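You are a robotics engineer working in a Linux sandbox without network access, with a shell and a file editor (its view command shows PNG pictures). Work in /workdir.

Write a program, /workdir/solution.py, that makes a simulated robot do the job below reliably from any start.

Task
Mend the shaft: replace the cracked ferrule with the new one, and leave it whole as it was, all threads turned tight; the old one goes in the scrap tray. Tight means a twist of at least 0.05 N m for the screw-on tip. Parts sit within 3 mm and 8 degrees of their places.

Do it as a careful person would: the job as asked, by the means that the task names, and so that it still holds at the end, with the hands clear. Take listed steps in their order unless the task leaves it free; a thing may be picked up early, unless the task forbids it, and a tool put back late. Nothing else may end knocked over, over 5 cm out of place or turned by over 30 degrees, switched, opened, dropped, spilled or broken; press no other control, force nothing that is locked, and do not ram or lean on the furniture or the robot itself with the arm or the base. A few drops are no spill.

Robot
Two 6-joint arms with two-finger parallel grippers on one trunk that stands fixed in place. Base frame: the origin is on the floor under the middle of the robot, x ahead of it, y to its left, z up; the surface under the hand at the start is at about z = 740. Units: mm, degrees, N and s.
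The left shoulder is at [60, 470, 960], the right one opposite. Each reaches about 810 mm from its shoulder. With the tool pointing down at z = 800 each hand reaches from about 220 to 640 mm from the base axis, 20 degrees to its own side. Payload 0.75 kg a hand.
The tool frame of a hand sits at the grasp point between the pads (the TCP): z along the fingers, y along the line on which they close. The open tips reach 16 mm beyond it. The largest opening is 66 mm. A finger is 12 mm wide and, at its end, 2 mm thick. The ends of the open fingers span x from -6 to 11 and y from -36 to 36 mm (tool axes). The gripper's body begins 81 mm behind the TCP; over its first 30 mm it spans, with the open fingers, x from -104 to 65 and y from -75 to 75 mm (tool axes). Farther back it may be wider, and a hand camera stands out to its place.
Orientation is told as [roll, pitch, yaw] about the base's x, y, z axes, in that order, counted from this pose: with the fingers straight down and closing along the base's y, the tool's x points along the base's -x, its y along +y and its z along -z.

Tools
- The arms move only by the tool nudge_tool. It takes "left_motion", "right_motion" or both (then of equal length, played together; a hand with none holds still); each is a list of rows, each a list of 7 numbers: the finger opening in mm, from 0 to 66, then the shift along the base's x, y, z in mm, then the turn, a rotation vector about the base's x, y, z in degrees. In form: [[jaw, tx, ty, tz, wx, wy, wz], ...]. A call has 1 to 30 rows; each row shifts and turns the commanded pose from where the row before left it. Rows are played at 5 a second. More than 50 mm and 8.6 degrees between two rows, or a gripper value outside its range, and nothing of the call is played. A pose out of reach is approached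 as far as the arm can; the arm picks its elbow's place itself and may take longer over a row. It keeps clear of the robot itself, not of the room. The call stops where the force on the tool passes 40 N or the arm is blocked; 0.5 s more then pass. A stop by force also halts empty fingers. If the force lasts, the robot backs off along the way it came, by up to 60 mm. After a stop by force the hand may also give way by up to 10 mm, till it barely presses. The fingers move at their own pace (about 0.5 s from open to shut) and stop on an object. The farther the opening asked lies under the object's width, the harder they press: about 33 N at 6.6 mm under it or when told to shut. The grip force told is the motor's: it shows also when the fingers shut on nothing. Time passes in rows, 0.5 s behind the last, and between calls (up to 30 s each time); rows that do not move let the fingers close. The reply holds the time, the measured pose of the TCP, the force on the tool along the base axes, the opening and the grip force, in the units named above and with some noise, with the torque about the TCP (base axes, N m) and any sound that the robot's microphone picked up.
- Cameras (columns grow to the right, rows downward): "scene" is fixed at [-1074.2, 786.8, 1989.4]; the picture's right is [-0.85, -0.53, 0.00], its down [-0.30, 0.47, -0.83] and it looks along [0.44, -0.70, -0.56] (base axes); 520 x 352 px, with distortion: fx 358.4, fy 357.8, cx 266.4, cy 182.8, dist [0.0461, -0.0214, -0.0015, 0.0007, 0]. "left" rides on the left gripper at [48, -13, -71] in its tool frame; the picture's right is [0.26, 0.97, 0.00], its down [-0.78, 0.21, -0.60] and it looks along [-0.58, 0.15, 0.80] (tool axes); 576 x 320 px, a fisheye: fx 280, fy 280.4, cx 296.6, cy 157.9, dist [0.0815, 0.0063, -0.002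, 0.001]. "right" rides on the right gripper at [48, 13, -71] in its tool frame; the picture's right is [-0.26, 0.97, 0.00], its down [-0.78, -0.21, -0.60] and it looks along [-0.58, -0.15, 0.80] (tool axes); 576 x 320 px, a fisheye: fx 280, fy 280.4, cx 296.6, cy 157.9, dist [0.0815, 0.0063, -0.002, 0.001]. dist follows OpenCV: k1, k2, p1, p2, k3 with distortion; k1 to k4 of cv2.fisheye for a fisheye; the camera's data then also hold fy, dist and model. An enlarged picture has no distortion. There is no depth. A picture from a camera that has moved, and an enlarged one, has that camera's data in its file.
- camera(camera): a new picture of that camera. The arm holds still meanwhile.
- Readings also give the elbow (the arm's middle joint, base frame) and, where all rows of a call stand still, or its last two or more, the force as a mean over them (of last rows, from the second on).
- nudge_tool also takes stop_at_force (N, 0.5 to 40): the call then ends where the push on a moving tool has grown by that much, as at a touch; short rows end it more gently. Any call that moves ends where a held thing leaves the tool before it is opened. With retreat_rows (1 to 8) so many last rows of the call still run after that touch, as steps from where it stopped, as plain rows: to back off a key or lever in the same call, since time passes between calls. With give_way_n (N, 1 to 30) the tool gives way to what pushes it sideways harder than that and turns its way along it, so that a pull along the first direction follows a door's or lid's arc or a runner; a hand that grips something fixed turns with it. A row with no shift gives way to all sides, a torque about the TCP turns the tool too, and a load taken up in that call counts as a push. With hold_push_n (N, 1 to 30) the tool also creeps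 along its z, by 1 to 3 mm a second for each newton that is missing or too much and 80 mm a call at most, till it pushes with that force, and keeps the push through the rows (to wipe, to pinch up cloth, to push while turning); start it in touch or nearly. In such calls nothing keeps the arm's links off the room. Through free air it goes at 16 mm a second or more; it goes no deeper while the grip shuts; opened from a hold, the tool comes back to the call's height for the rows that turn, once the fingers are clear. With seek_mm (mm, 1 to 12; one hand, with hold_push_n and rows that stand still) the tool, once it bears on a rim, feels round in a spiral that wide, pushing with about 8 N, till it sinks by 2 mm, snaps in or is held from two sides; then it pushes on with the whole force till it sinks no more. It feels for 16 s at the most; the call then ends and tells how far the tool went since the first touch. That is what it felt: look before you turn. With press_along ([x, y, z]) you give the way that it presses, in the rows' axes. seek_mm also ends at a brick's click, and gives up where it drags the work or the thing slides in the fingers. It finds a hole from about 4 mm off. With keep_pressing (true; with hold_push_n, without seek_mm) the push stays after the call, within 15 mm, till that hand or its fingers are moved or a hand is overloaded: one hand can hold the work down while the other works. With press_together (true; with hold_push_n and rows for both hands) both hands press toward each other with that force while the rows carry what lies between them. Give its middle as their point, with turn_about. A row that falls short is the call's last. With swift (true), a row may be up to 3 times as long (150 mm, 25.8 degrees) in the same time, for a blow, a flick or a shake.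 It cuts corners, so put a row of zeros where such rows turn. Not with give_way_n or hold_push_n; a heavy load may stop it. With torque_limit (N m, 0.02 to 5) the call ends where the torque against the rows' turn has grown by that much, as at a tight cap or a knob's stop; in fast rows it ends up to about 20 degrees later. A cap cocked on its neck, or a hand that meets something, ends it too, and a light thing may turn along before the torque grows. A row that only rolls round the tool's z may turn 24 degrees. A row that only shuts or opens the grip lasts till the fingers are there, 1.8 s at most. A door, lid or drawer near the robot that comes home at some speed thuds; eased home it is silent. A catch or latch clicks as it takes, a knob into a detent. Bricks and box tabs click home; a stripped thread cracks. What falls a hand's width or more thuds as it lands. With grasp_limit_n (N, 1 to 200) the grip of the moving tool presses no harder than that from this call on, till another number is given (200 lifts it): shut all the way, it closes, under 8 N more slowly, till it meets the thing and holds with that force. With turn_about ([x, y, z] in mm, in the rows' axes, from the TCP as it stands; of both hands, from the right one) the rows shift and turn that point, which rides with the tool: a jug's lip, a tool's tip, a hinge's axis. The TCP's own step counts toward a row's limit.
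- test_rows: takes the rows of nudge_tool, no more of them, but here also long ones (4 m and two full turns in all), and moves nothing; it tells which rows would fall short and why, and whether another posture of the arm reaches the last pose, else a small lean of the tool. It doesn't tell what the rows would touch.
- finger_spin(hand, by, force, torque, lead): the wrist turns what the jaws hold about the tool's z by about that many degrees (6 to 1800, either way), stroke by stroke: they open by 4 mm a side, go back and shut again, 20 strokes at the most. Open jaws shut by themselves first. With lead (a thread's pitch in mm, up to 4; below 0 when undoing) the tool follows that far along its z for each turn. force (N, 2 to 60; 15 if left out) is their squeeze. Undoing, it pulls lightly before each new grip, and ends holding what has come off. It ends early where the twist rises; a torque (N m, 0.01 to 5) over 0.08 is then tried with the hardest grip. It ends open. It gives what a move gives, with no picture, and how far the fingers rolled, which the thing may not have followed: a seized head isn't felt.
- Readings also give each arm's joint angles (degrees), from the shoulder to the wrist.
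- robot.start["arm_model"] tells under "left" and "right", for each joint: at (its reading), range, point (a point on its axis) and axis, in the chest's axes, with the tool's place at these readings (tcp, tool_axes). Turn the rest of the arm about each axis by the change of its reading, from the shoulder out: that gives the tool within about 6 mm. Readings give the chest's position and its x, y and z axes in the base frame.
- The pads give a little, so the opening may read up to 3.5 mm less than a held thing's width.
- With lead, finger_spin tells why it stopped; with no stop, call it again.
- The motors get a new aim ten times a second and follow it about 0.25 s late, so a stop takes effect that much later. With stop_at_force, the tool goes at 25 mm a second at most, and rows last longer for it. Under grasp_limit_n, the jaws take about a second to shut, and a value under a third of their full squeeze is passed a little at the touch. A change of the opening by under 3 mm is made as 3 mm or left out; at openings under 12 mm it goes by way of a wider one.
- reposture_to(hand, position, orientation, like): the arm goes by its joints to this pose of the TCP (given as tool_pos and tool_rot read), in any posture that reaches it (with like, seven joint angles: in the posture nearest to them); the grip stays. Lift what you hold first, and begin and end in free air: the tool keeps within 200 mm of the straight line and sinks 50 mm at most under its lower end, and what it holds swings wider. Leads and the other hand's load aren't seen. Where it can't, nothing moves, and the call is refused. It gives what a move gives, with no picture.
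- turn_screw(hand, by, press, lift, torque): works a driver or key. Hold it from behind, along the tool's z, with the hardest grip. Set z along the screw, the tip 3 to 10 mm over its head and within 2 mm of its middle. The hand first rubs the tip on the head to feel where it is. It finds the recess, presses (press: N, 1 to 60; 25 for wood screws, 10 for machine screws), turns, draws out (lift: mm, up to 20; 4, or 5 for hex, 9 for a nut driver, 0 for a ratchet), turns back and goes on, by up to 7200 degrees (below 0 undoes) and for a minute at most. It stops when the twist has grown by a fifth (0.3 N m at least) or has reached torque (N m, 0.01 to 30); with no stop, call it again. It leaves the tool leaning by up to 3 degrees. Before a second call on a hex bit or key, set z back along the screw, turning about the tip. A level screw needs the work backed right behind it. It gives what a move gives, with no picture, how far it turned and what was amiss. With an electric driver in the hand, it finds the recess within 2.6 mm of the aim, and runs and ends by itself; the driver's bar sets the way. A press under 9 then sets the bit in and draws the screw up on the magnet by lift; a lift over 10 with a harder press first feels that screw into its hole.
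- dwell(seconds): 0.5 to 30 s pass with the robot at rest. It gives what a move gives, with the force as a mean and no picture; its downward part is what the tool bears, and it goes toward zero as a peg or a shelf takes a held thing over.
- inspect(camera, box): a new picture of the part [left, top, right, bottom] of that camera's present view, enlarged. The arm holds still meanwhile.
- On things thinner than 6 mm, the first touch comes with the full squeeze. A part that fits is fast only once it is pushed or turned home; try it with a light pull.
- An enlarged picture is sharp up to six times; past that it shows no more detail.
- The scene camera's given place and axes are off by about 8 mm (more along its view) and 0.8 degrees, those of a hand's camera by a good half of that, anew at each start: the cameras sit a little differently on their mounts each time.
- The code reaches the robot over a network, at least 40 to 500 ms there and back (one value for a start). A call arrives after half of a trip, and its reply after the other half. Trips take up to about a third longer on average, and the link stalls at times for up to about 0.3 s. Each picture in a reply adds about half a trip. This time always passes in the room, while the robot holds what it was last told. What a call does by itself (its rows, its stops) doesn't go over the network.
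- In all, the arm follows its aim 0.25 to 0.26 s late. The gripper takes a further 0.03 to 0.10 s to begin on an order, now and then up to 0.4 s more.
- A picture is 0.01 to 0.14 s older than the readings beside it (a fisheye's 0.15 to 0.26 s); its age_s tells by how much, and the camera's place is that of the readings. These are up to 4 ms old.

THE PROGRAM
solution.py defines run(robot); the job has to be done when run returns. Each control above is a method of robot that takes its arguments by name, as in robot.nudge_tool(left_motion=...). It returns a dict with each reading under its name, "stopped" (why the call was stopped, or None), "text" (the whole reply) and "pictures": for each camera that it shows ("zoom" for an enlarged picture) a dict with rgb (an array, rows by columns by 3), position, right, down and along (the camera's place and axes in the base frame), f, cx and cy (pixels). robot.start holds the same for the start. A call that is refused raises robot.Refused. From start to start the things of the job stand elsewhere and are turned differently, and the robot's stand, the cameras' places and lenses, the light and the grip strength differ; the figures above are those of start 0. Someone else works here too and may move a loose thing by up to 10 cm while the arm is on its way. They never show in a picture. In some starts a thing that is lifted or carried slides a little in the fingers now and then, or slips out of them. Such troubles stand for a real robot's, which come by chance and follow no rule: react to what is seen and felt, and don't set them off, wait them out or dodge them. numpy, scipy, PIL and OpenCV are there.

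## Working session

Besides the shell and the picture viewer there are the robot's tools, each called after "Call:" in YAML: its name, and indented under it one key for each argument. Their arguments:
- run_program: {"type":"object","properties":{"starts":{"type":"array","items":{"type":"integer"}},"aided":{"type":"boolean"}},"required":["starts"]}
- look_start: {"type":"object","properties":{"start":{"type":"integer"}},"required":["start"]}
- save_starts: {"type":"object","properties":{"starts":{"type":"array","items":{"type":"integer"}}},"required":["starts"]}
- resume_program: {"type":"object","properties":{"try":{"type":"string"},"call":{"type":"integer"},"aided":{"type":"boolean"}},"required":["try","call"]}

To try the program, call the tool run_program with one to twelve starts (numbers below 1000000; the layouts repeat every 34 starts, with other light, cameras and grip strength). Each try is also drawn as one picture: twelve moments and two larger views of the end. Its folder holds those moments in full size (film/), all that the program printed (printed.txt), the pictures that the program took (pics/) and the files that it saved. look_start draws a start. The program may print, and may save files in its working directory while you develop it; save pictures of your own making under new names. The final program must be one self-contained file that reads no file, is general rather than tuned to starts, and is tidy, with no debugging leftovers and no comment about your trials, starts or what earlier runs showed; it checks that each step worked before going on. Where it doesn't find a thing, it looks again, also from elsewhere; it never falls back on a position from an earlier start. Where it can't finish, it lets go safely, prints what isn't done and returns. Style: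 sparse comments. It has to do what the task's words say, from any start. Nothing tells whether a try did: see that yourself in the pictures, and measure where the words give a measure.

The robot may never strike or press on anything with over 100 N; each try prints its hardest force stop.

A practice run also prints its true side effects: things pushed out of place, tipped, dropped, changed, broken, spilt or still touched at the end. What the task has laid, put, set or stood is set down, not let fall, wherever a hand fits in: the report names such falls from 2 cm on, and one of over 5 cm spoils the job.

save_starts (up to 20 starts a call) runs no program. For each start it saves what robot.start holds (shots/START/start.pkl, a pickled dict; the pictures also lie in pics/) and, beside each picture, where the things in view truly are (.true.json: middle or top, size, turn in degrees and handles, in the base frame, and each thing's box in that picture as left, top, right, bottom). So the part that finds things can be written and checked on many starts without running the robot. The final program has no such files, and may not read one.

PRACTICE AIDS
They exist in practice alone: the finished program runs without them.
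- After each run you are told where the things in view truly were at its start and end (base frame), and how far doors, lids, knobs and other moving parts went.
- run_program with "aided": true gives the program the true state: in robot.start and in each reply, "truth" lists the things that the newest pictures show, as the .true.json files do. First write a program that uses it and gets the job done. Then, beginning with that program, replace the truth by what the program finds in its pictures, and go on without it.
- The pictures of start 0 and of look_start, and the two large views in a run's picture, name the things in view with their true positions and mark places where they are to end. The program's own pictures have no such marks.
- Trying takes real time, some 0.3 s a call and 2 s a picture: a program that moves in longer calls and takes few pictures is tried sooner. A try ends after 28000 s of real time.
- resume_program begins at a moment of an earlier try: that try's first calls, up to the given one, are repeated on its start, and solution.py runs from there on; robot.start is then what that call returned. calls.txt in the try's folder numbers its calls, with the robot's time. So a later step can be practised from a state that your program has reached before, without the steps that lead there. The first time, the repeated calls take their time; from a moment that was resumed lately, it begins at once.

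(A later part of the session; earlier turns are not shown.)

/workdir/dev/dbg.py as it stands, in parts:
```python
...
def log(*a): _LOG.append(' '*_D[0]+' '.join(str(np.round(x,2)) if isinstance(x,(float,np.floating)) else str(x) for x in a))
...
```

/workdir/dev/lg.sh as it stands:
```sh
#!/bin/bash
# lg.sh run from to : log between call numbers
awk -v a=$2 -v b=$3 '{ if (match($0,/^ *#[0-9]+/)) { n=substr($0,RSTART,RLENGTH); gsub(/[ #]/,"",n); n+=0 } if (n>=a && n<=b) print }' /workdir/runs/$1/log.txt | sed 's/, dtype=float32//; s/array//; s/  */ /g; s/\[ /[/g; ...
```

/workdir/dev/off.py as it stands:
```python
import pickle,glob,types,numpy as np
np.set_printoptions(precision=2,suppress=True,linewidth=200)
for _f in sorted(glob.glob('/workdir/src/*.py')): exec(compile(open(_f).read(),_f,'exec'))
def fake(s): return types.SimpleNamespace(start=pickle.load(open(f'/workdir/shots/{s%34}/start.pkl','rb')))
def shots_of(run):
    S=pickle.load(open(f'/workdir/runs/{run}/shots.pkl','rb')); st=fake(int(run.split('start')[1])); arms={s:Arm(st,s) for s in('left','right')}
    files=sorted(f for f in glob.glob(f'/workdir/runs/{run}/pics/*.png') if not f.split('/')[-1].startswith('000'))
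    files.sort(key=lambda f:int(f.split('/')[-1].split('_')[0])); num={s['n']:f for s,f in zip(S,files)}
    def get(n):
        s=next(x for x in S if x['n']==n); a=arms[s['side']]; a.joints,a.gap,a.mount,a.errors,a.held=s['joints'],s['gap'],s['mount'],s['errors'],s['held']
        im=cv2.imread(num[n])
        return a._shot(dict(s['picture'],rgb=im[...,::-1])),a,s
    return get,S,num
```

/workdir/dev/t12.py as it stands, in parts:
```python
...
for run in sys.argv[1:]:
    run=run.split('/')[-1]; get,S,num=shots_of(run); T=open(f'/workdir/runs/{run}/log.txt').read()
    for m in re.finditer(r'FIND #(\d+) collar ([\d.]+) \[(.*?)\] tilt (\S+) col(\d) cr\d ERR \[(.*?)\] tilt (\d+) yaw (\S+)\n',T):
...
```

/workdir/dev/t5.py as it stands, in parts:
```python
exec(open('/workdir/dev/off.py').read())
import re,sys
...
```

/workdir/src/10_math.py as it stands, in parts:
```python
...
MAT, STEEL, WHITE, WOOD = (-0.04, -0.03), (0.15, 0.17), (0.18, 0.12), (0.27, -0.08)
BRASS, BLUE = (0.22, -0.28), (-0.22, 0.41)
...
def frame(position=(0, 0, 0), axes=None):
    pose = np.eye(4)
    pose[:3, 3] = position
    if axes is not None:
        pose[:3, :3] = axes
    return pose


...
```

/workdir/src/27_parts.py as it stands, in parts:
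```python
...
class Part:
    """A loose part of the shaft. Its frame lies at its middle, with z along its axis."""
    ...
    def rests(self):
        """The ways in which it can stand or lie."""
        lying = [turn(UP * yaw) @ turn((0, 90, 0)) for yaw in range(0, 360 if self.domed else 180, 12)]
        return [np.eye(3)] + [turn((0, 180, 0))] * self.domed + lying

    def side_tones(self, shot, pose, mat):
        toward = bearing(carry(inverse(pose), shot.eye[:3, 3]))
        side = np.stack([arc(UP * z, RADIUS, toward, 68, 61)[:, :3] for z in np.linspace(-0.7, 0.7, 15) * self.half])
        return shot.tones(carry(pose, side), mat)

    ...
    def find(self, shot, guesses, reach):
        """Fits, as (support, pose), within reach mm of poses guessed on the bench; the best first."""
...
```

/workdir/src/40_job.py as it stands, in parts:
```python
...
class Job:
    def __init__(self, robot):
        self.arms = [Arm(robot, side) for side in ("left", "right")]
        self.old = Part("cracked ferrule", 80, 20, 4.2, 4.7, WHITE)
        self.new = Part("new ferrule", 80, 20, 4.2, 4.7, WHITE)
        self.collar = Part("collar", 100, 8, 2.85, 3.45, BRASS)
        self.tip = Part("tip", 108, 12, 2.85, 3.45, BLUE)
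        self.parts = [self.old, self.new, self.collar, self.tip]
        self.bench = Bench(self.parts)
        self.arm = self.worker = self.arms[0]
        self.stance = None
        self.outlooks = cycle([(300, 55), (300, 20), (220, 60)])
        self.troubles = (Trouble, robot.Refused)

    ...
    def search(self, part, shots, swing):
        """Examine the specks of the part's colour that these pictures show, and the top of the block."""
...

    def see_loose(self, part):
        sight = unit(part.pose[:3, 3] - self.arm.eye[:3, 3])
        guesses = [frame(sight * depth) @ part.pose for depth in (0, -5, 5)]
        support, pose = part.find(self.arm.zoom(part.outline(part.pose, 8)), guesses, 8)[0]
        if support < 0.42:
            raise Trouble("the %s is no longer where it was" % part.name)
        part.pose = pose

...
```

```bash
cd /workdir && cat > dev/round.py <<'EOF'
exec(open('/workdir/dev/off.py').read())
import re
P={'cracked ferrule':Part("cracked ferrule", 80, 20, 4.2, 4.7, WHITE),'new ferrule':Part("new ferrule", 80, 20, 4.2, 4.7, WHITE),'collar':Part("collar", 100, 8, 2.85, 3.45, BRASS),'tip':Part("tip", 108, 12, 2.85, 3.45, BLUE)}
for d in sorted(glob.glob('/workdir/runs/03[0-8]*')):
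    run=d.split('/')[-1]
    try: L=open(d+'/log.txt').read().split('\n')
    except: continue
    hits=[]
    for i,l in enumerate(L):
        m=re.search(r'FIND #(\d+) (.*?) ([\d.]+) \[(.*?)\] tilt ([\d.]+) col(\d) cr(\d)',l)
        if m and float(m[5])==90 and float(m[3])>0.55 and m[6]=='1' and 'see_loose' not in L[i-1]: hits.append(m)
    if not hits: continue
    try: get,S,num=shots_of(run)
    except Exception as e: print(run,e); continue
    for m in hits:
        try: shot,a,s=get(int(m[1]))
        except Exception as e: print(run,'nopic'); break
        p=P[m[2]]; pt=np.array(m[4].split(),float)
        sup,pose=p.find(shot,[frame(pt,ax) for ax in p.rests()],6)[0]
        li=np.median(p.side_tones(shot,pose,np.array([60,90,70.]))[...,2],0)
        print(run,m[1],m[2],m[3],'%.2f'%sup,'z%.0f'%pose[2,3],'cr',m[7],'ptp %.2f'%np.ptp(li),'inner %.2f'%np.ptp(li[8:-8]),li[::10])
EOF
python3 dev/round.py
```

```text
030_start11 33 new ferrule 0.86 0.80 z746 cr 0 ptp 0.64 inner 0.29 [0.08 0.48 0.65 0.71 0.71 0.68 0.6 ]
030_start11 198 cracked ferrule 0.86 0.82 z746 cr 0 ptp 0.63 inner 0.29 [0.1  0.49 0.66 0.72 0.72 0.7  0.6 ]
030_start11 244 cracked ferrule 0.86 0.82 z746 cr 0 ptp 0.63 inner 0.29 [0.1  0.49 0.66 0.71 0.73 0.7  0.61]
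030_start11 291 cracked ferrule 0.77 0.84 z748 cr 0 ptp 0.50 inner 0.27 [0.31 0.59 0.72 0.81 0.75 0.71 0.58]
030_start11 297 new ferrule 0.9 0.85 z746 cr 0 ptp 0.59 inner 0.28 [0.15 0.5  0.67 0.73 0.73 0.7  0.6 ]
032_start25 497 tip 0.72 0.85 z746 cr 0 ptp 1.12 inner 1.11 [-1.01 -1.   -0.89 -0.63 -0.4  -1.1  -0.92]
032_start25 525 tip 0.65 0.83 z745 cr 0 ptp 1.31 inner 1.30 [-1.1  -1.21 -0.78 -0.   -0.47 -0.83 -0.62]
032_start30 33 new ferrule 0.81 0.81 z747 cr 0 ptp 0.49 inner 0.29 [0.42 0.57 0.64 0.65 0.58 0.41 0.16]
032_start30 200 new ferrule 0.86 0.80 z747 cr 0 ptp 0.47 inner 0.28 [0.19 0.42 0.59 0.65 0.65 0.56 0.42]
032_start31 381 tip 0.65 0.88 z746 cr 1 ptp 1.12 inner 1.12 [-0.41 -0.61 -0.43 -0.04 -0.32 -0.93 -0.57]
032_start31 420 tip 0.72 0.86 z746 cr 0 ptp 1.40 inner 1.40 [-0.71 -1.14 -0.88 -0.2  -0.02 -0.66 -0.5 ]
032_start31 434 tip 0.71 0.83 z746 cr 0 ptp 1.39 inner 1.39 [-0.77 -1.21 -0.98 -0.26 -0.11 -0.76 -0.56]
032_start32 712 cracked ferrule 0.58 0.47 z756 cr 0 ptp 0.32 inner 0.32 [0.91 0.91 0.9  0.79 0.89 0.91 0.91]
033_start21 209 collar 0.92 0.85 z751 cr 0 ptp 1.08 inner 1.05 [-0.17 -0.13 -0.01  0.52  0.49  0.18  0.12]
033_start21 251 cracked ferrule 0.84 0.94 z748 cr 1 ptp 1.04 inner 0.93 [-0.35  0.06 -0.14  0.58  0.6   0.52  0.4 ]
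033_start21 267 cracked ferrule 0.75 0.86 z748 cr 1 ptp 0.99 inner 0.90 [-0.35  0.06 -0.16  0.53  0.56  0.48  0.34]
033_start21 268 cracked ferrule 0.76 0.88 z748 cr 1 ptp 0.99 inner 0.88 [-0.28  0.14 -0.07  0.6   0.63  0.54  0.42]
033_start21 298 cracked ferrule 0.83 0.82 z748 cr 1 ptp 1.35 inner 0.59 [-0.23  0.17  0.48  0.63  0.65  0.6   0.38]
033_start21 326 cracked ferrule 0.79 0.79 z748 cr 1 ptp 1.37 inner 0.60 [-0.26  0.18  0.5   0.64  0.67  0.62  0.38]
033_start21 353 cracked ferrule 0.79 0.79 z748 cr 1 ptp 1.39 inner 0.60 [-0.29  0.14  0.46  0.6   0.63  0.58  0.35]
033_start21 380 cracked ferrule 0.77 0.77 z747 cr 1 ptp 1.37 inner 0.60 [-0.31  0.13  0.44  0.59  0.62  0.57  0.34]
033_start21 432 cracked ferrule 0.77 0.77 z748 cr 1 ptp 1.39 inner 0.59 [-0.28  0.16  0.46  0.62  0.64  0.59  0.4 ]
033_start21 433 cracked ferrule 0.75 0.75 z748 cr 1 ptp 1.38 inner 0.58 [-0.28  0.16  0.46  0.62  0.64  0.59  0.4 ]
033_start21 461 cracked ferrule 0.75 0.74 z749 cr 1 ptp 1.32 inner 1.03 [ 0.42  0.18  0.7   0.68  0.62  0.44 -0.49]
033_start21 541 cracked ferrule 0.84 0.84 z749 cr 1 ptp 1.42 inner 0.63 [-0.17  0.23  0.5   0.62  0.59  0.54  0.29]
033_start21 542 cracked ferrule 0.81 0.82 z749 cr 1 ptp 1.42 inner 0.62 [-0.2   0.21  0.49  0.61  0.59  0.54  0.32]
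033_start21 631 new ferrule 0.74 0.74 z748 cr 0 ptp 0.60 inner 0.37 [0.68 0.76 0.77 0.74 0.68 0.47 0.17]
033_start21 641 new ferrule 0.75 0.75 z747 cr 0 ptp 0.61 inner 0.38 [0.8  0.88 0.88 0.85 0.79 0.57 0.28]
033_start21 651 new ferrule 0.76 0.76 z747 cr 0 ptp 0.63 inner 0.38 [0.74 0.8  0.81 0.78 0.72 0.5  0.19]
033_start21 661 new ferrule 0.76 0.74 z748 cr 0 ptp 0.63 inner 0.39 [0.71 0.78 0.78 0.75 0.69 0.46 0.15]
033_start21 672 new ferrule 0.75 0.74 z748 cr 0 ptp 0.63 inner 0.39 [0.75 0.82 0.82 0.79 0.73 0.5  0.2 ]
033_start3 313 cracked ferrule 0.79 0.85 z750 cr 1 ptp 1.00 inner 1.00 [-0.37  0.22  0.39  0.59  0.38  0.23  0.11]
033_start3 329 cracked ferrule 0.8 0.80 z749 cr 1 ptp 0.97 inner 0.97 [-0.27  0.32  0.5   0.7   0.47  0.34  0.21]
033_start3 330 cracked ferrule 0.81 0.78 z750 cr 1 ptp 1.00 inner 0.91 [-0.37  0.26  0.44  0.63  0.42  0.31  0.15]
033_start7 404 tip 0.86 0.86 z744 cr 0 ptp 1.19 inner 1.19 [-1.04 -1.26 -0.69 -0.39 -0.72 -1.08 -0.88]
033_start7 436 tip 0.89 0.84 z745 cr 0 ptp 1.14 inner 1.14 [-1.17 -1.4  -0.92 -0.64 -0.86 -1.02 -0.8 ]
034_start1 215 new ferrule 0.85 0.96 z749 cr 0 ptp 0.62 inner 0.33 [0.37 0.72 0.9  0.95 0.97 0.96 0.9 ]
034_start1 239 new ferrule 0.82 0.81 z748 cr 0 ptp 0.33 inner 0.15 [0.84 0.96 1.01 1.   0.96 0.89 0.68]
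034_start1 263 new ferrule 0.76 0.76 z748 cr 0 ptp 0.30 inner 0.15 [0.77 0.91 0.97 0.98 0.94 0.89 0.71]
034_start1 316 tip 0.89 0.88 z745 cr 0 ptp 1.31 inner 1.31 [-0.63 -0.84 -0.31  0.27 -0.42 -0.7  -0.51]
034_start1 341 tip 0.9 0.90 z744 cr 0 ptp 0.80 inner 0.80 [-0.49 -0.63 -0.06 -0.18 -0.5  -0.59 -0.55]
034_start1 357 tip 0.9 0.90 z743 cr 0 ptp 0.72 inner 0.72 [-0.6  -0.79 -0.27 -0.34 -0.65 -0.74 -0.71]
034_start1 437 collar 0.59 0.48 z780 cr 0 ptp 0.04 inner 0.04 [0.3  0.29 0.31 0.31 0.32 0.31 0.3 ]
034_start1 488 collar 0.59 0.40 z775 cr 0 ptp 0.34 inner 0.21 [0.18 0.21 0.17 0.19 0.23 0.34 0.47]
034_start1 534 collar 0.65 0.46 z785 cr 0 ptp 0.03 inner 0.03 [0.35 0.33 0.34 0.34 0.33 0.33 0.34]
034_start1 543 collar 0.66 0.44 z781 cr 0 ptp 0.07 inner 0.06 [0.31 0.33 0.35 0.36 0.37 0.36 0.36]
034_start1 629 collar 0.59 0.44 z781 cr 0 ptp 0.03 inner 0.02 [0.33 0.34 0.34 0.34 0.35 0.35 0.33]
034_start1 767 collar 0.6 0.46 z779 cr 0 ptp 0.03 inner 0.03 [0.35 0.35 0.37 0.37 0.37 0.37 0.35]
034_start1 905 collar 0.6 0.43 z779 cr 0 ptp 0.07 inner 0.07 [0.43 0.42 0.41 0.4  0.38 0.36 0.38]
034_start1 1043 collar 0.59 0.41 z779 cr 0 ptp 0.03 inner 0.03 [0.35 0.35 0.36 0.37 0.37 0.36 0.35]
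034_start1 1094 collar 0.58 0.43 z779 cr 0 ptp 0.04 inner 0.03 [0.38 0.39 0.4  0.4  0.41 0.39 0.37]
034_start1 1179 collar 0.61 0.41 z778 cr 0 ptp 0.06 inner 0.05 [0.18 0.2  0.22 0.23 0.24 0.24 0.24]
034_start1 1268 collar 0.7 0.48 z784 cr 0 ptp 0.02 inner 0.02 [0.38 0.38 0.38 0.38 0.37 0.37 0.38]
034_start1 1318 collar 0.63 0.43 z776 cr 0 ptp 0.09 inner 0.05 [0.27 0.31 0.32 0.34 0.35 0.35 0.36]
034_start11 32 new ferrule 0.79 0.79 z746 cr 0 ptp 0.62 inner 0.29 [0.12 0.51 0.67 0.73 0.74 0.71 0.62]
034_start11 180 new ferrule 0.81 0.82 z746 cr 0 ptp 0.62 inner 0.29 [0.13 0.51 0.67 0.73 0.74 0.7  0.61]
034_start11 183 new ferrule 0.79 0.78 z747 cr 0 ptp 0.62 inner 0.29 [0.16 0.54 0.71 0.77 0.77 0.73 0.64]
034_start11 186 new ferrule 0.82 0.82 z746 cr 0 ptp 0.62 inner 0.28 [0.07 0.45 0.62 0.68 0.68 0.64 0.54]
034_start11 216 tip 0.85 0.86 z744 cr 0 ptp 1.32 inner 1.25 [-0.59 -0.73 -0.6  -0.29 -0.63 -1.24 -1.18]
034_start11 242 tip 0.81 0.81 z745 cr 0 ptp 1.09 inner 1.06 [-0.87 -1.02 -0.87 -0.27 -0.78 -1.08 -0.9 ]
034_start11 268 tip 0.86 0.83 z744 cr 0 ptp 1.12 inner 1.12 [-0.88 -1.03 -0.88 -0.27 -0.81 -1.14 -0.97]
034_start11 417 collar 0.85 0.85 z747 cr 0 ptp 0.98 inner 0.93 [-0.29 -0.22 -0.    0.57  0.3   0.26  0.27]
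034_start11 521 collar 0.88 0.88 z747 cr 0 ptp 0.99 inner 0.93 [-0.25 -0.18  0.03  0.63  0.34  0.3   0.3 ]
034_start11 626 collar 0.87 0.87 z747 cr 0 ptp 0.97 inner 0.93 [-0.17 -0.11  0.1   0.68  0.4   0.37  0.37]
034_start11 632 new ferrule 0.81 0.81 z746 cr 0 ptp 0.64 inner 0.30 [0.1  0.5  0.67 0.73 0.73 0.69 0.6 ]
034_start11 801 collar 0.88 0.89 z746 cr 0 ptp 0.97 inner 0.92 [-0.22 -0.16  0.05  0.64  0.35  0.31  0.31]
034_start11 884 tip 0.74 0.77 z743 cr 0 ptp 1.67 inner 1.67 [-0.96 -1.16 -0.28  0.16 -1.2  -1.45 -1.23]
034_start23 208 new ferrule 0.83 0.83 z747 cr 0 ptp 0.53 inner 0.28 [0.24 0.53 0.71 0.74 0.72 0.67 0.53]
034_start23 234 new ferrule 0.83 0.84 z747 cr 0 ptp 0.46 inner 0.24 [0.49 0.69 0.75 0.78 0.73 0.62 0.35]
034_start23 260 new ferrule 0.8 0.79 z747 cr 0 ptp 0.45 inner 0.24 [0.53 0.73 0.81 0.84 0.77 0.67 0.42]
034_start23 341 tip 0.89 0.90 z744 cr 0 ptp 1.26 inner 1.25 [-0.53 -0.59 -0.33  0.05 -0.48 -1.07 -1.02]
034_start23 367 tip 0.92 0.92 z744 cr 0 ptp 1.10 inner 1.10 [-0.9  -1.08 -0.86 -0.24 -0.49 -0.95 -0.78]
034_start23 421 collar 0.87 0.89 z747 cr 0 ptp 1.08 inner 1.08 [-0.17 -0.15  0.23  0.73  0.68  0.23 -0.04]
034_start23 446 collar 0.8 0.80 z747 cr 0 ptp 1.00 inner 0.97 [-0.1   0.    0.43  0.6   0.06 -0.14 -0.18]
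034_start23 473 collar 0.8 0.80 z747 cr 0 ptp 0.99 inner 0.97 [-0.11 -0.01  0.41  0.61  0.06 -0.14 -0.18]
034_start23 502 new ferrule 0.77 0.78 z747 cr 0 ptp 0.50 inner 0.25 [0.28 0.57 0.7  0.77 0.7  0.64 0.47]
034_start23 565 collar 0.8 0.81 z748 cr 0 ptp 1.15 inner 1.14 [-0.37 -0.35 -0.06  0.69  0.26  0.13 -0.23]
034_start23 646 tip 0.89 0.89 z744 cr 0 ptp 1.00 inner 1.00 [-0.84 -0.99 -0.83 -0.27 -0.39 -0.86 -0.72]
034_start23 674 tip 0.88 0.88 z744 cr 0 ptp 1.28 inner 1.27 [-0.73 -0.84 -0.67  0.13 -0.8  -1.09 -0.94]
034_start23 701 tip 0.9 0.90 z745 cr 0 ptp 1.32 inner 1.28 [-0.79 -0.93 -0.75  0.06 -0.89 -1.18 -1.02]
034_start23 728 tip 0.9 0.90 z744 cr 0 ptp 1.28 inner 1.28 [-0.71 -0.84 -0.67  0.14 -0.8  -1.09 -0.92]
034_start23 756 tip 0.91 0.91 z745 cr 0 ptp 1.29 inner 1.28 [-0.72 -0.86 -0.67  0.11 -0.8  -1.1  -0.96]
034_start23 793 tip 0.89 0.89 z744 cr 0 ptp 1.28 inner 1.27 [-0.77 -0.9  -0.71  0.05 -0.88 -1.14 -1.01]
034_start23 820 tip 0.89 0.89 z744 cr 0 ptp 1.28 inner 1.26 [-0.8  -0.91 -0.73  0.03 -0.88 -1.15 -1.  ]
034_start23 846 tip 0.89 0.89 z745 cr 0 ptp 1.31 inner 1.29 [-0.75 -0.88 -0.7   0.1  -0.83 -1.12 -0.96]
034_start23 873 tip 0.91 0.91 z745 cr 0 ptp 1.29 inner 1.27 [-0.78 -0.89 -0.71  0.09 -0.85 -1.14 -1.  ]
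034_start23 901 tip 0.92 0.92 z745 cr 0 ptp 1.28 inner 1.27 [-0.71 -0.84 -0.65  0.14 -0.79 -1.07 -0.92]
034_start23 937 tip 0.92 0.92 z745 cr 0 ptp 1.31 inner 1.30 [-0.84 -0.97 -0.79  0.04 -0.91 -1.21 -1.03]
034_start23 964 tip 0.9 0.90 z745 cr 0 ptp 1.30 inner 1.30 [-0.77 -0.9  -0.71  0.06 -0.86 -1.16 -1.  ]
034_start23 991 tip 0.88 0.88 z744 cr 0 ptp 1.28 inner 1.26 [-0.74 -0.88 -0.7   0.1  -0.83 -1.11 -0.96]
034_start23 1020 tip 0.88 0.88 z745 cr 0 ptp 1.27 inner 1.26 [-0.64 -0.78 -0.6   0.19 -0.73 -0.99 -0.87]
034_start23 1046 tip 0.93 0.91 z745 cr 0 ptp 1.30 inner 1.29 [-0.71 -0.83 -0.65  0.15 -0.76 -1.06 -0.92]
034_start23 1081 tip 0.9 0.90 z744 cr 0 ptp 1.29 inner 1.28 [-0.75 -0.86 -0.69  0.12 -0.82 -1.12 -0.97]
034_start23 1107 tip 0.91 0.91 z745 cr 0 ptp 1.29 inner 1.29 [-0.78 -0.91 -0.72  0.08 -0.86 -1.16 -0.98]
034_start23 1133 tip 0.89 0.89 z744 cr 0 ptp 1.31 inner 1.31 [-0.79 -0.92 -0.74  0.07 -0.87 -1.15 -1.02]
034_start23 1160 tip 0.9 0.90 z745 cr 0 ptp 1.29 inner 1.29 [-0.68 -0.8  -0.63  0.17 -0.77 -1.05 -0.88]
034_start23 1187 tip 0.9 0.90 z745 cr 0 ptp 1.29 inner 1.28 [-0.67 -0.8  -0.61  0.18 -0.74 -1.02 -0.86]
034_start23 1222 tip 0.92 0.92 z745 cr 0 ptp 1.31 inner 1.28 [-0.79 -0.93 -0.75  0.05 -0.89 -1.18 -1.04]
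034_start23 1250 tip 0.92 0.92 z745 cr 0 ptp 1.32 inner 1.31 [-0.89 -1.   -0.82 -0.01 -0.94 -1.26 -1.09]
034_start23 1277 tip 0.89 0.89 z745 cr 0 ptp 1.32 inner 1.30 [-0.81 -0.94 -0.77  0.04 -0.89 -1.19 -1.04]
034_start23 1304 tip 0.91 0.92 z745 cr 0 ptp 1.31 inner 1.30 [-0.77 -0.89 -0.71  0.08 -0.85 -1.15 -0.98]
034_start23 1331 tip 0.92 0.92 z745 cr 0 ptp 1.30 inner 1.30 [-0.77 -0.91 -0.7   0.08 -0.85 -1.14 -0.99]
034_start23 1367 tip 0.89 0.89 z744 cr 0 ptp 1.31 inner 1.29 [-0.78 -0.93 -0.75  0.05 -0.89 -1.16 -1.03]
034_start23 1395 tip 0.89 0.89 z744 cr 0 ptp 1.29 inner 1.27 [-0.7  -0.85 -0.66  0.13 -0.8  -1.08 -0.93]
034_start23 1422 tip 0.91 0.92 z744 cr 0 ptp 1.29 inner 1.28 [-0.76 -0.9  -0.72  0.08 -0.84 -1.13 -0.99]
034_start23 1450 tip 0.88 0.88 z744 cr 0 ptp 1.31 inner 1.31 [-0.77 -0.86 -0.7   0.11 -0.83 -1.12 -0.94]
034_start23 1475 tip 0.91 0.91 z744 cr 0 ptp 1.32 inner 1.29 [-0.79 -0.95 -0.75  0.05 -0.88 -1.18 -1.02]
035_start19 134 tip 0.86 0.86 z743 cr 0 ptp 1.36 inner 1.36 [-0.92 -1.16 -0.73  0.16 -0.69 -0.7  -0.47]
035_start21 260 cracked ferrule 0.74 0.73 z748 cr 1 ptp 1.15 inner 1.15 [0.37 0.57 0.67 0.74 0.62 0.49 0.26]
035_start21 276 cracked ferrule 0.74 0.75 z748 cr 1 ptp 1.20 inner 1.20 [0.32 0.51 0.62 0.68 0.55 0.43 0.19]
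035_start21 277 cracked ferrule 0.75 0.75 z748 cr 1 ptp 1.20 inner 1.20 [0.35 0.54 0.64 0.7  0.57 0.45 0.21]
035_start21 389 collar 0.8 0.81 z747 cr 0 ptp 1.01 inner 0.91 [0.   0.16 0.99 0.63 0.49 0.28 0.04]
035_start21 399 collar 0.76 0.76 z747 cr 0 ptp 1.13 inner 1.02 [-0.16 -0.    0.87  0.49  0.34  0.14 -0.1 ]
035_start21 409 collar 0.8 0.80 z747 cr 0 ptp 1.13 inner 1.01 [-0.15  0.02  0.88  0.5   0.36  0.15 -0.09]
035_start21 419 collar 0.78 0.77 z747 cr 0 ptp 1.13 inner 1.02 [-0.21 -0.05  0.82  0.44  0.3   0.09 -0.16]
035_start21 430 collar 0.79 0.79 z747 cr 0 ptp 1.12 inner 1.03 [-0.13  0.03  0.9   0.53  0.37  0.17 -0.08]
035_start33 240 cracked ferrule 0.71 0.72 z749 cr 1 ptp 1.07 inner 1.07 [0.14 0.44 0.58 0.72 0.03 0.42 0.2 ]
035_start33 256 cracked ferrule 0.7 0.71 z749 cr 1 ptp 1.02 inner 1.02 [ 0.11  0.42  0.56  0.7  -0.22  0.4   0.15]
035_start33 257 cracked ferrule 0.69 0.69 z748 cr 1 ptp 1.01 inner 1.01 [ 0.21  0.43  0.54  0.67 -0.08  0.36  0.09]
035_start33 369 collar 0.9 0.91 z748 cr 0 ptp 0.64 inner 0.59 [-0.01  0.05  0.23  0.56  0.4   0.39  0.34]
035_start33 379 collar 0.88 0.88 z748 cr 0 ptp 0.65 inner 0.60 [-0.05  0.01  0.19  0.53  0.36  0.35  0.3 ]
035_start33 389 collar 0.89 0.89 z748 cr 0 ptp 0.66 inner 0.62 [-0.02  0.04  0.22  0.57  0.39  0.38  0.33]
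035_start33 399 collar 0.89 0.89 z749 cr 0 ptp 0.65 inner 0.62 [-0.    0.06  0.24  0.59  0.41  0.4   0.34]
035_start33 409 collar 0.92 0.91 z748 cr 0 ptp 0.65 inner 0.62 [-0.1  -0.04  0.14  0.49  0.31  0.3   0.24]
035_start5 130 tip 0.77 0.74 z743 cr 0 ptp 1.09 inner 1.07 [-0.95 -1.19 -0.71 -0.34 -1.19 -1.36 -1.22]
035_start5 386 tip 0.75 0.76 z743 cr 0 ptp 1.02 inner 1.02 [-0.93 -1.2  -0.72 -0.41 -1.23 -1.41 -1.22]
036_start23 241 collar 0.78 0.81 z747 cr 1 ptp 1.10 inner 1.07 [-0.21 -0.17  0.37  0.83  0.56  0.36  0.12]
036_start23 242 collar 0.85 0.85 z747 cr 0 ptp 1.10 inner 1.07 [-0.23 -0.18  0.35  0.82  0.55  0.34  0.1 ]
036_start23 260 collar 0.81 0.85 z747 cr 0 ptp 1.09 inner 1.06 [-0.24 -0.2   0.37  0.82  0.53  0.32  0.1 ]
036_start23 261 collar 0.8 0.83 z747 cr 0 ptp 1.11 inner 1.08 [-0.35 -0.31  0.26  0.71  0.43  0.22 -0.01]
036_start23 262 collar 0.81 0.85 z747 cr 0 ptp 1.09 inner 1.07 [-0.21 -0.17  0.39  0.84  0.56  0.35  0.12]
036_start23 265 collar 0.83 0.81 z747 cr 0 ptp 1.10 inner 1.08 [-0.2  -0.16  0.4   0.88  0.58  0.36  0.14]
036_start23 266 collar 0.81 0.85 z747 cr 0 ptp 1.10 inner 1.07 [-0.16 -0.12  0.44  0.92  0.62  0.4   0.17]
036_start23 282 collar 0.76 0.76 z741 cr 0 ptp 1.19 inner 1.17 [-0.2  -0.19  0.43  0.96  0.62  0.33  0.26]
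036_start23 345 tip 0.87 0.88 z744 cr 0 ptp 1.26 inner 1.24 [-0.43 -0.58 -0.48  0.08 -0.36 -0.96 -0.87]
036_start23 346 tip 0.93 0.93 z744 cr 0 ptp 1.26 inner 1.25 [-0.43 -0.59 -0.48  0.08 -0.36 -0.95 -0.89]
036_start23 364 tip 0.89 0.89 z745 cr 0 ptp 1.29 inner 1.27 [-0.49 -0.65 -0.55  0.13 -0.47 -0.99 -0.89]
036_start23 365 tip 0.92 0.91 z745 cr 0 ptp 1.33 inner 1.29 [-0.56 -0.72 -0.63  0.08 -0.53 -1.06 -0.97]
036_start23 366 tip 0.91 0.92 z744 cr 0 ptp 1.33 inner 1.32 [-0.61 -0.77 -0.68  0.04 -0.57 -1.13 -1.02]
036_start23 384 tip 0.91 0.93 z744 cr 0 ptp 1.29 inner 1.27 [-0.52 -0.68 -0.57  0.1  -0.49 -1.01 -0.93]
036_start23 385 tip 0.87 0.88 z745 cr 0 ptp 1.30 inner 1.28 [-0.6  -0.74 -0.65  0.03 -0.56 -1.1  -1.  ]
036_start23 386 tip 0.88 0.88 z745 cr 0 ptp 1.28 inner 1.26 [-0.52 -0.65 -0.56  0.12 -0.48 -0.99 -0.9 ]
036_start23 405 tip 0.86 0.87 z746 cr 0 ptp 1.26 inner 1.25 [-0.52 -0.67 -0.58  0.14 -0.43 -0.96 -0.83]
037_start14 332 new ferrule 0.98 0.97 z750 cr 0 ptp 0.50 inner 0.25 [0.33 0.62 0.76 0.82 0.79 0.75 0.61]
037_start14 361 new ferrule 0.85 0.84 z747 cr 0 ptp 0.51 inner 0.27 [0.41 0.7  0.85 0.88 0.88 0.81 0.64]
037_start19 187 cracked ferrule 0.84 0.84 z748 cr 1 ptp 1.23 inner 1.23 [-0.15 -0.22  0.44  0.55  0.53  0.49 -0.35]
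037_start19 203 cracked ferrule 0.84 0.85 z748 cr 1 ptp 1.11 inner 1.11 [-0.23 -0.49  0.35  0.47  0.48  0.43 -0.47]
037_start19 204 cracked ferrule 0.84 0.83 z748 cr 1 ptp 1.12 inner 1.12 [-0.19 -0.4   0.39  0.52  0.52  0.48 -0.42]
037_start19 313 new ferrule 0.8 0.80 z748 cr 0 ptp 0.42 inner 0.22 [0.59 0.73 0.76 0.73 0.7  0.59 0.35]
037_start19 339 new ferrule 0.8 0.80 z748 cr 0 ptp 0.62 inner 0.36 [0.15 0.46 0.65 0.74 0.76 0.74 0.67]
037_start19 544 tip 0.83 0.83 z745 cr 1 ptp 1.25 inner 1.24 [-0.92 -1.14 -0.52 -0.23 -0.58 -1.02 -0.73]
037_start21 186 tip 0.76 0.79 z742 cr 0 ptp 1.23 inner 1.21 [-0.73 -0.9  -0.3   0.06 -0.91 -1.11 -1.  ]
037_start21 321 tip 0.8 0.82 z741 cr 0 ptp 1.26 inner 1.24 [-0.76 -0.92 -0.31  0.06 -0.92 -1.14 -1.05]
037_start21 338 tip 0.81 0.83 z740 cr 0 ptp 1.25 inner 1.24 [-0.86 -1.02 -0.4  -0.05 -1.03 -1.25 -1.14]
037_start21 355 tip 0.82 0.81 z741 cr 0 ptp 1.28 inner 1.25 [-0.82 -0.96 -0.36  0.03 -0.97 -1.19 -1.1 ]
037_start21 383 tip 0.86 0.85 z744 cr 0 ptp 1.45 inner 1.44 [-0.99 -1.13 -0.53  0.12 -0.65 -0.91 -0.67]
037_start21 482 tip 0.85 0.80 z746 cr 0 ptp 1.23 inner 1.23 [-0.61 -0.8  -0.57 -0.27 -0.81 -1.18 -0.8 ]
037_start33 174 tip 0.9 0.83 z746 cr 0 ptp 0.94 inner 0.94 [-0.28 -0.6  -0.34 -0.38 -0.91 -1.16 -0.95]
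037_start33 307 new ferrule 0.96 0.96 z749 cr 0 ptp 0.53 inner 0.32 [0.3  0.55 0.74 0.83 0.81 0.76 0.64]
037_start33 336 new ferrule 0.81 0.81 z749 cr 0 ptp 0.47 inner 0.26 [0.37 0.62 0.76 0.81 0.8  0.75 0.64]
037_start33 488 tip 0.81 0.82 z746 cr 0 ptp 0.93 inner 0.92 [-0.38 -0.7  -0.45 -0.5  -1.02 -1.27 -1.06]
037_start33 514 tip 0.84 0.84 z744 cr 0 ptp 1.34 inner 1.31 [-0.71 -0.79 -0.4  -0.13 -0.58 -1.16 -1.07]
038_start102 256 new ferrule 0.58 0.58 z747 cr 0 ptp 0.02 inner 0.02 [0.75 0.74 0.73 0.72 0.73 0.72 0.73]
038_start102 258 new ferrule 0.78 0.78 z742 cr 0 ptp 0.05 inner 0.04 [0.59 0.6  0.6  0.61 0.62 0.63 0.64]
038_start102 274 new ferrule 0.78 0.78 z739 cr 0 ptp 0.01 inner 0.01 [0.79 0.79 0.78 0.78 0.78 0.78 0.79]
038_start102 294 new ferrule 0.58 0.58 z744 cr 0 ptp 0.03 inner 0.03 [0.73 0.74 0.73 0.74 0.75 0.76 0.76]
038_start102 296 new ferrule 0.75 0.75 z737 cr 0 ptp 0.02 inner 0.02 [0.72 0.71 0.7  0.7  0.7  0.71 0.71]
038_start102 316 new ferrule 0.58 0.58 z744 cr 0 ptp 0.03 inner 0.03 [0.73 0.73 0.73 0.73 0.74 0.75 0.75]
038_start102 318 new ferrule 0.75 0.76 z737 cr 0 ptp 0.01 inner 0.01 [0.73 0.73 0.72 0.72 0.72 0.72 0.73]
038_start102 340 new ferrule 0.58 0.58 z743 cr 0 ptp 0.04 inner 0.03 [0.7  0.69 0.69 0.7  0.71 0.72 0.72]
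038_start102 342 new ferrule 0.75 0.75 z737 cr 0 ptp 0.02 inner 0.01 [0.74 0.73 0.73 0.72 0.72 0.73 0.73]
038_start132 33 new ferrule 0.9 0.80 z746 cr 0 ptp 0.45 inner 0.26 [0.17 0.4  0.54 0.61 0.57 0.49 0.32]
038_start132 210 new ferrule 0.81 0.81 z747 cr 0 ptp 0.44 inner 0.24 [0.21 0.45 0.58 0.63 0.61 0.53 0.36]
```

```bash
cd /workdir && python3 - <<'EOF'
import glob,re
for d in sorted(glob.glob('runs/03[1-8]*')):
    try: L=open(d+'/log.txt').read().split('\n')
    except: continue
    for i,l in enumerate(L):
        if '> put_on new ferrule' in l:
            for j in range(i,min(i+80,len(L))):
                if '> lower' in L[j] and L[j].rstrip().endswith('1.5 2'):
                    print(d[5:],re.sub(r' +',' ',L[j-1])[:110]); break
EOF
```

```text
031_start14  #264 552s r [ 6.56 2.73 108.47] y15 l35.6 F [-8.8 -9.6 17.2] M [-0.24, 0.08, -0.09] g 12.1 17.3 
031_start15  #259 433s r [ 3.83 3.34 96.59] y45 l20.2 F [-2.4 -3.2 8.2] M [-0.05, 0.04, -0.02] g 12.2 18.1 
031_start16  #227 453s l [ 3.41 -2.71 90. ] y-45 l12.8 F [-0.3 -0.7 1. ] M [0.04, 0.1, -0.01] g 12.2 17.4 
031_start18  #236 382s r [ 3.74 3.78 98.3 ] y45 l25.6 F [-5.2 -6.6 10.2] M [-0.15, 0.13, -0.01] g 12.0 19.0 
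031_start20  #219 372s l [ 2.56 -2.73 92.02] y-45 l12.6 F [ 0.5 -0.9 1.4] M [0.09, 0.07, -0.04] g 11.9 17.8 
031_start21  #367 644s l [ 2.56 -4.46 93.2 ] y-60 l12.7 F [-0.2 0.5 1.6] M [0.1, 0.06, -0.01] g 12.2 18.5 
031_start23  #209 334s r [ 4.48 4.52 98.14] y45 l21.2 F [-2.8 -4.5 11.8] M [-0.11, 0.04, -0.03] g 12.0 17.1 
031_start24  #229 398s l [ 2.42 -2.32 89.58] y-45 l12.7 F [ 1. -0.2 0.7] M [0.12, 0.02, 0.0] g 12.0 20.7 
031_start26  #211 394s l [ 3.22 -3.01 89.77] y-45 l13.1 F [ 1.2 -0.4 1.1] M [0.04, 0.07, 0.0] g 11.9 17.3 
031_start8  #211 394s r [ 4.24 -2.11 92.3 ] y-30 l29.7 F [0. 0.6 1.8] M [-0.04, 0.07, -0.07] g 11.9 19.4 
032_start22  #272 468s l [ 3.23 -3.36 90.98] y-45 l12.9 F [-1.1 1.5 4.3] M [0.11, 0.11, 0.01] g 11.8 19.2 
032_start25  #233 404s r [ 3.67 3.6 89.53] y45 l12.4 F [1.3 1.5 1.1] M [0.0, 0.08, 0.0] g 12.2 17.8 
032_start28  #230 417s l [ 2.8 -2.72 94. ] y-45 l12.8 F [ 0.1 -0.7 1.3] M [0.06, 0.05, -0.02] g 12.0 18.2 
032_start30  #309 562s r [ 4.3 4.15 95.95] y45 l13.4 F [-3.3 -2.7 6.9] M [-0.03, 0.05, -0.01] g 12.0 18.1 
032_start31  #261 454s l [ 2.73 -3.25 90.45] y-45 l24.4 F [ 0.8 -1.2 1.8] M [0.11, 0.01, 0.0] g 12.0 18.5 
032_start32  #452 778s r [ 3.12 2.31 89.37] y45 l12.8 F [1. 1.7 0.7] M [-0.06, 0.09, -0.02] g 12.0 19.4 
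032_start32  #452 778s r [ 3.12 2.31 89.37] y45 l12.8 F [1. 1.7 0.7] M [-0.06, 0.09, -0.02] g 12.0 19.4 
033_start14  #389 795s r [ 5.86 2.54 109.28] y15 l36.3 F [-11.5 -13.3 21.3] M [-0.24, 0.07, -0.14] g 11.8 19.4 
033_start3  #407 764s l [ 2.47 -2.61 94.32] y-45 l13.4 F [0.4 0.1 1.6] M [0.08, 0.01, 0.02] g 12.1 19.0 
033_start33  #275 513s r [ 3.22 3.02 96.83] y45 l26.3 F [-3.8 -3.9 7.6] M [-0.06, 0.06, 0.0] g 11.9 16.5 
033_start7  #227 364s l [ 4.25 -3.78 95.31] y-45 l13.6 F [-3.3 2.8 9. ] M [-0.14, -0.11, 0.03] g 12.0 17.8 
034_start1  #582 1108s l [ 2.95 -2.96 91.22] y-45 l12.4 F [-0.4 0. 2.3] M [0.06, 0.03, -0.03] g 11.8 19.2 
034_start11  #689 1140s r [ 3.06 4.77 95.22] y60 l12.5 F [-2. -1.7 5.6] M [-0.08, 0.05, 0.0] g 12.2 18.4 
034_start23  #556 946s r [ 3.09 3.23 91.68] y45 l9.8 F [-0.8 -0.9 3.9] M [-0.02, 0.03, 0.0] g 12.0 19.1 
035_start5  #338 626s l [ 4.24 -3.95 97.74] y-45 l14.1 F [-1.6 1.7 6.9] M [0.09, 0.09, 0.02] g 12.1 18.4 
037_start14  #417 847s r [ 2.73 2.63 90.35] y45 l11.6 F [0. 0.8 1.4] M [-0.05, 0.07, -0.03] g 12.1 19.7 
037_start19  #394 693s l [ 5.61 -5.77 107.22] y-45 l13.7 F [-9.3 7.6 18.4] M [0.12, 0.14, 0.03] g 11.9 19.0 
037_start21  #285 536s l [ 3.56 -5.58 96.3 ] y-60 l12.8 F [-0.8 1.1 5.8] M [0.12, 0.05, -0.01] g 12.2 18.6 
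037_start33  #394 714s r [ 3.01 2.71 91. ] y45 l12.1 F [ 0.1 -0.9 1.8] M [-0.07, 0.04, 0.01] g 12.2 18.3 
038_start108  #242 397s l [ 5.25 -5.17 98.23] y-45 l20.8 F [-3.3 4.1 8.6] M [0.04, 0.1, 0.02] g 12.0 18.5 
038_start109  #208 348s l [ 2.62 -2.44 89.27] y-45 l14.3 F [-0.2 0.1 1.3] M [0.09, 0.02, 0.02] g 12.1 17.6 
038_start119  #261 487s r [ 5.26 5.77 107.69] y45 l13.1 F [-6.5 -7.3 17.2] M [-0.19, 0.16, -0.01] g 12.0 17.7 
038_start121  #212 355s l [ 3.74 -3.53 96.87] y-45 l12.6 F [-3.4 3.5 8.4] M [0.04, 0.07, -0.03] g 12.0 18.4 
038_start127  #212 434s r [ 2.02 1.29 91.01] y45 l10.1 F [0.3 1. 2.1] M [-0.03, 0.05, -0.02] g 12.1 18.8 
038_start129  #219 359s l [ 2.9 -2.68 94.58] y-45 l13.3 F [ 0.4 -0.9 1.7] M [0.06, 0.06, 0.01] g 12.0 18.9 
038_start130  #219 410s l [ 2.1 -2.4 91.07] y-45 l11.9 F [-0.4 -0.3 1.1] M [0.05, 0.04, 0.04] g 12.0 18.7 
038_start132  #277 473s r [ 4.17 3.87 97.66] y45 l12.3 F [-2.5 -3.6 8. ] M [-0.06, 0.07, 0.0] g 11.8 19.4 
038_start133  #219 394s l [ 2.88 -3.17 91.7 ] y-45 l24.9 F [ 0.9 -2. 1.3] M [0.07, 0.07, -0.03] g 12.0 17.9 
038_start134  #217 399s r [ 4.06 3.93 98.21] y45 l25.9 F [-1.4 -3. 6.3] M [-0.1, 0.04, -0.04] g 11.8 17.4 
038_start135  #263 556s r [ 3.01 2.11 95.53] y45 l30.5 F [ 0.7 -0.2 1.9] M [-0.04, 0.02, -0.03] g 12.0 18.0 
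```

```bash
cd /workdir && dev/lg.sh 038_start119 250 285; echo; dev/lg.sh 038_start108 236 256
```

```text
 #251 468s r [2.81 2.99 128.7] y45 l11.9 F [0.4 0.8 1.8] M [-0.03, 0.05, 0.03] g 12.0 18.0 
 #252 469s r [2.79 2.43 125.96] y45 l11.6 F [-1.7 -1.6 0.8] M [0.01, -0.01, 0.0] g 12.0 17.9 
 #253 471s r [2.78 2.53 126.06] y45 l11.7 F [2.2 1.9 -1.5] M [0.06, -0.06, 0.02] g 12.0 17.6 
 #254 472s r [2.66 2.85 126.56] y45 l11.7 F [0.8 0.8 -1.9] M [0.04, -0.06, 0.0] g 12.0 17.3 
 > lower [424.98 -47.82 879.71] 1.5 5.5
 #255 474s r [2.79 3.08 126.76] y45 l11.8 F [-2.1 -1.3 0.6] M [0.07, -0.05, -0.02] g 12.0 17.8 
 #256 475s r [2.69 2.64 125.45] y45 l11.6 F [0.9 0.5 0.6] M [-0.09, 0.04, 0.0] g 12.0 17.7 
 #257 477s r [2.95 2.93 123.65] y45 l11.6 F [0.2 -0.5 1.6] M [-0.05, 0.08, 0.01] g 12.0 17.9 
 #258 478s r [3.55 3.73 123.48] y45 l11.9 F [-0.2 0.4 0.9] M [-0.01, 0.09, -0.01] g 12.0 17.3 
 #259 480s r [3.36 3.53 120.7] y45 l12.0 F [0.8 1.8 0.1] M [-0.06, 0.1, -0.01] g 12.0 18.2 
 #260 482s r [2.99 3.35 118.8] y45 l12.1 F [0.1 0.8 1.8] M [-0.04, 0.07, -0.06] g 12.0 17.6 
 #261 487s r [5.26 5.77 107.69] y45 l13.1 F [-6.5 -7.3 17.2] M [-0.19, 0.16, -0.01] g 12.0 17.7 
 > lower [424.98 -47.82 845.71] 1.5 2
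 #262 488s r [4.11 3.91 107.5] y45 l12.2 F [-2.8 -3.1 -0.1] M [0.11, -0.06, -0.05] g 12.0 17.6 
 #263 490s r [4.34 4.07 106.59] y45 l12.4 F [1.2 1.7 1.3] M [-0.06, 0.07, 0.02] g 12.0 17.2 
 #264 491s r [4.09 4.32 105.2] y45 l12.3 F [0.7 0.8 1.2] M [0.17, -0.1, 0.03] g 12.0 17.2 
 #265 493s r [4.11 4.46 104.01] y45 l12.4 F [1.4 1.5 2.8] M [-0.04, 0.08, -0.03] g 12.0 17.6 
 #266 495s r [4.11 4.36 102.9] y45 l12.3 F [-0.4 0.7 1.6] M [0.14, -0.12, 0.04] g 12.0 17.6 
 #267 497s r [4.12 4.29 100.71] y45 l12.4 F [1.2 1.5 0.1] M [0.17, -0.14, 0.01] g 12.0 17.6 
 #268 498s r [4.16 4.2 99.4] y45 l12.2 F [-0.8 0.2 1.4] M [0.13, -0.13, -0.03] g 12.0 17.6 
 #269 500s r [4.19 4.36 98.39] y45 l12.3 F [0.5 1.7 3.3] M [-0.03, 0.04, 0.0] g 12.0 17.9 
 #270 502s r [4.19 4.37 97.5] y45 l12.4 F [-0.5 -0.1 4.3] M [-0.06, 0.07, -0.03] g 12.0 17.4 
 #271 504s r [4.01 4.35 96.59] y45 l12.3 F [-0.7 -1.3 6.] M [-0.08, 0.11, -0.01] g 12.0 17.5 
 < lower 6.53
 #272 505s r [2.97 3.07 92.74] y45 l11.8 F [-0.38 -0.82 1.81] M [-0.05, 0.07, -0.01] g 23.0 0.0 
 #273 507s r [3.51 3.23 129.04] y45 l11.4 F [1.8 1.6 -1.5] M [0.07, -0.08, 0.0] g 23.0 0.1 
 > check_shaft new ferrule
 #274 509s r [3.59 3. 154.74] y45 l11.3 F [-0.4 0.1 -1.2] M [0.02, -0.09, -0.02] g 23.0 0.1 
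 #275 511s r [6.06 -17.8 156.05] y49 l30.1 F [2.76 3.34 -0.53] M [-0.08, 0.06, 0.0] g 49.9 0.1 
 #276 513s r [7.06 -18.12 146.96] y49 l30.2 F [-0.2 0.7 1.4] M [-0.04, 0.1, -0.01] g 49.9 0.1 
 BLOCK #277 0.83 [-1.01 -0.16 0.37 0.02 -0.41 0.21]
 LIFT #277 new ferrule 0.26 sup 1.0 col1 cr0 
 < check_shaft 0.26
> fit collar
 > fetch collar [424.17 -48.41 840.] ..
 > locate collar
 > examine collar [408.84 -156.12 743.29] 0
 #278 516s r [-18.35 -134.38 153.97] y42 l4.1 F [0.36 0.3 -1.83] M [0.04, -0.11, 0.0] g 49.9 0.0 
 FIND #279 collar 0.76 [408.49 -155.86 744.09] tilt 0.0 col1 cr0 
 < examine True
 > pick collar [409.55 -155.26 759.94]
 #280 519s r [-12.51 -105.44 155.41] y30 l10.0 F [-2.34 -1.91 -0.05] M [-0.04, 0.08, -0.02] g 25.9 0.1 
 #281 521s r [-11.03 -104.01 60.99] y30 l10.1 F [1. 0.3 1.4] M [-0.05, 0.11, -0.04] g 25.9 0.0 
 > see_loose collar
 FIND #282 collar 0.87 [409.44 -155.84 743.74] tilt 0.0 col1 cr0 
 #283 524s r [-11.82 -104.28 20.7] y30 l10.1 F [-0.1 0.5 2.2] M [-0.07, 0.1, -0.01] g 25.9 0.0 
 > see_loose collar
 FIND #284 collar 0.93 [409.26 -155.61 743.45] tilt 0.0 col1 cr0 
 #285 526s r [-10.65 -104.31 16.05] y30 l10.3 F [-1.27 -1.27 1.06] M [-0.08, 0.07, 0.0] g 25.9 0.1 

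 #236 385s l [4.99 -4.51 127.36] y-45 l20.7 F [-0.4 -0.7 0.3] M [-0.05, -0.04, 0.0] g 12.0 18.9 
 #237 386s l [4.87 -5.85 127.14] y-45 l20.9 F [0.1 0.7 0.8] M [0.07, 0.06, 0.01] g 12.0 18.7 
 #238 388s l [4.48 -5.4 124.48] y-45 l20.7 F [0.3 0. 1.] M [0.05, 0.06, -0.01] g 12.0 18.2 
 #239 389s l [4.9 -4.65 122.96] y-45 l20.6 F [-0.9 0.7 1.7] M [0.06, 0.07, -0.01] g 12.0 18.2 
 #240 391s l [5.19 -4.74 120.64] y-45 l20.5 F [-0.3 0.8 0.9] M [-0.02, -0.03, -0.03] g 12.0 18.5 
 #241 392s l [4.69 -4.52 120.12] y-45 l20.4 F [-0.9 0.2 0.6] M [0.03, 0.05, -0.02] g 12.0 18.6 
 #242 397s l [5.25 -5.17 98.23] y-45 l20.8 F [-3.3 4.1 8.6] M [0.04, 0.1, 0.02] g 12.0 18.5 
 > lower [429.37 117.14 845.65] 1.5 2
 #243 398s l [5.12 -5.18 97.99] y-45 l20.7 F [-2.1 1.9 2.4] M [-0.18, -0.11, 0.04] g 12.0 17.9 
 #244 399s l [5.25 -5.17 97.7] y-45 l20.8 F [-3.2 3.8 5.7] M [-0.03, -0.1, -0.01] g 12.0 18.1 
 < lower 7.04
 #245 400s l [4.7 -5.1 95.48] y-45 l20.5 F [-0.65 1.06 2.43] M [0.07, 0.03, 0.0] g 23.0 0.2 
 #246 403s l [4.96 -4.82 129.04] y-45 l20.6 F [0.1 0.6 -2.] M [-0.06, -0.06, 0.0] g 23.0 0.1 
 > check_shaft new ferrule
 #247 404s l [4.94 -4.83 154.45] y-45 l20.7 F [0.1 0. -2.8] M [0.0, -0.06, -0.01] g 23.0 0.0 
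 #248 406s l [1.4 15.09 155.64] y-43 l29.9 F [2.32 -2.45 -0.75] M [0.07, 0.03, 0.0] g 49.9 0.1 
 #249 408s l [2.75 15.37 146.54] y-44 l30.1 F [0.8 -0.3 1.7] M [0.07, 0.01, -0.02] g 49.9 0.0 
 BLOCK #250 0.78 [-0.13 0.16 0.12 0.03 -0.24 0.28]
 LIFT #250 new ferrule 0.24 sup 0.99 col1 cr0 
 < check_shaft 0.24
> fit collar
 > fetch collar [428.84 117.78 840.] ..
 > locate collar
 > examine collar [492.57 207.9 744.05] 0
 #251 411s l [53.85 112.31 153.96] y-31 l4.1 F [-2.56 1.7 -0.09] M [0.0, -0.06, 0.02] g 49.9 0.0 
 FIND #252 collar 0.89 [493.05 207.6 743.79] tilt 0.0 col1 cr0 
 < examine True
 > pick collar [493.41 206.98 759.83]
 #253 414s l [66.14 85.53 154.82] y-60 l12.1 F [0.47 -0.43 1.08] M [0.08, 0.04, -0.03] g 27.1 0.1 
 #254 416s l [67.05 85.74 61.38] y-60 l12.0 F [0.4 -0.3 0.2] M [0.02, 0.08, -0.02] g 27.1 0.1 
 > see_loose collar
 FIND #255 collar 0.84 [492.47 208.21 744.26] tilt 0.0 col1 cr0 
 #256 418s l [65.52 87.51 20.63] y-60 l11.9 F [0.6 -0.7 1.2] M [0.02, 0.06, 0.0] g 27.1 0.0 
 > see_loose collar
 FIND #257 collar 0.91 [492.55 208.28 743.87] tilt 0.0 col1 cr0 
```

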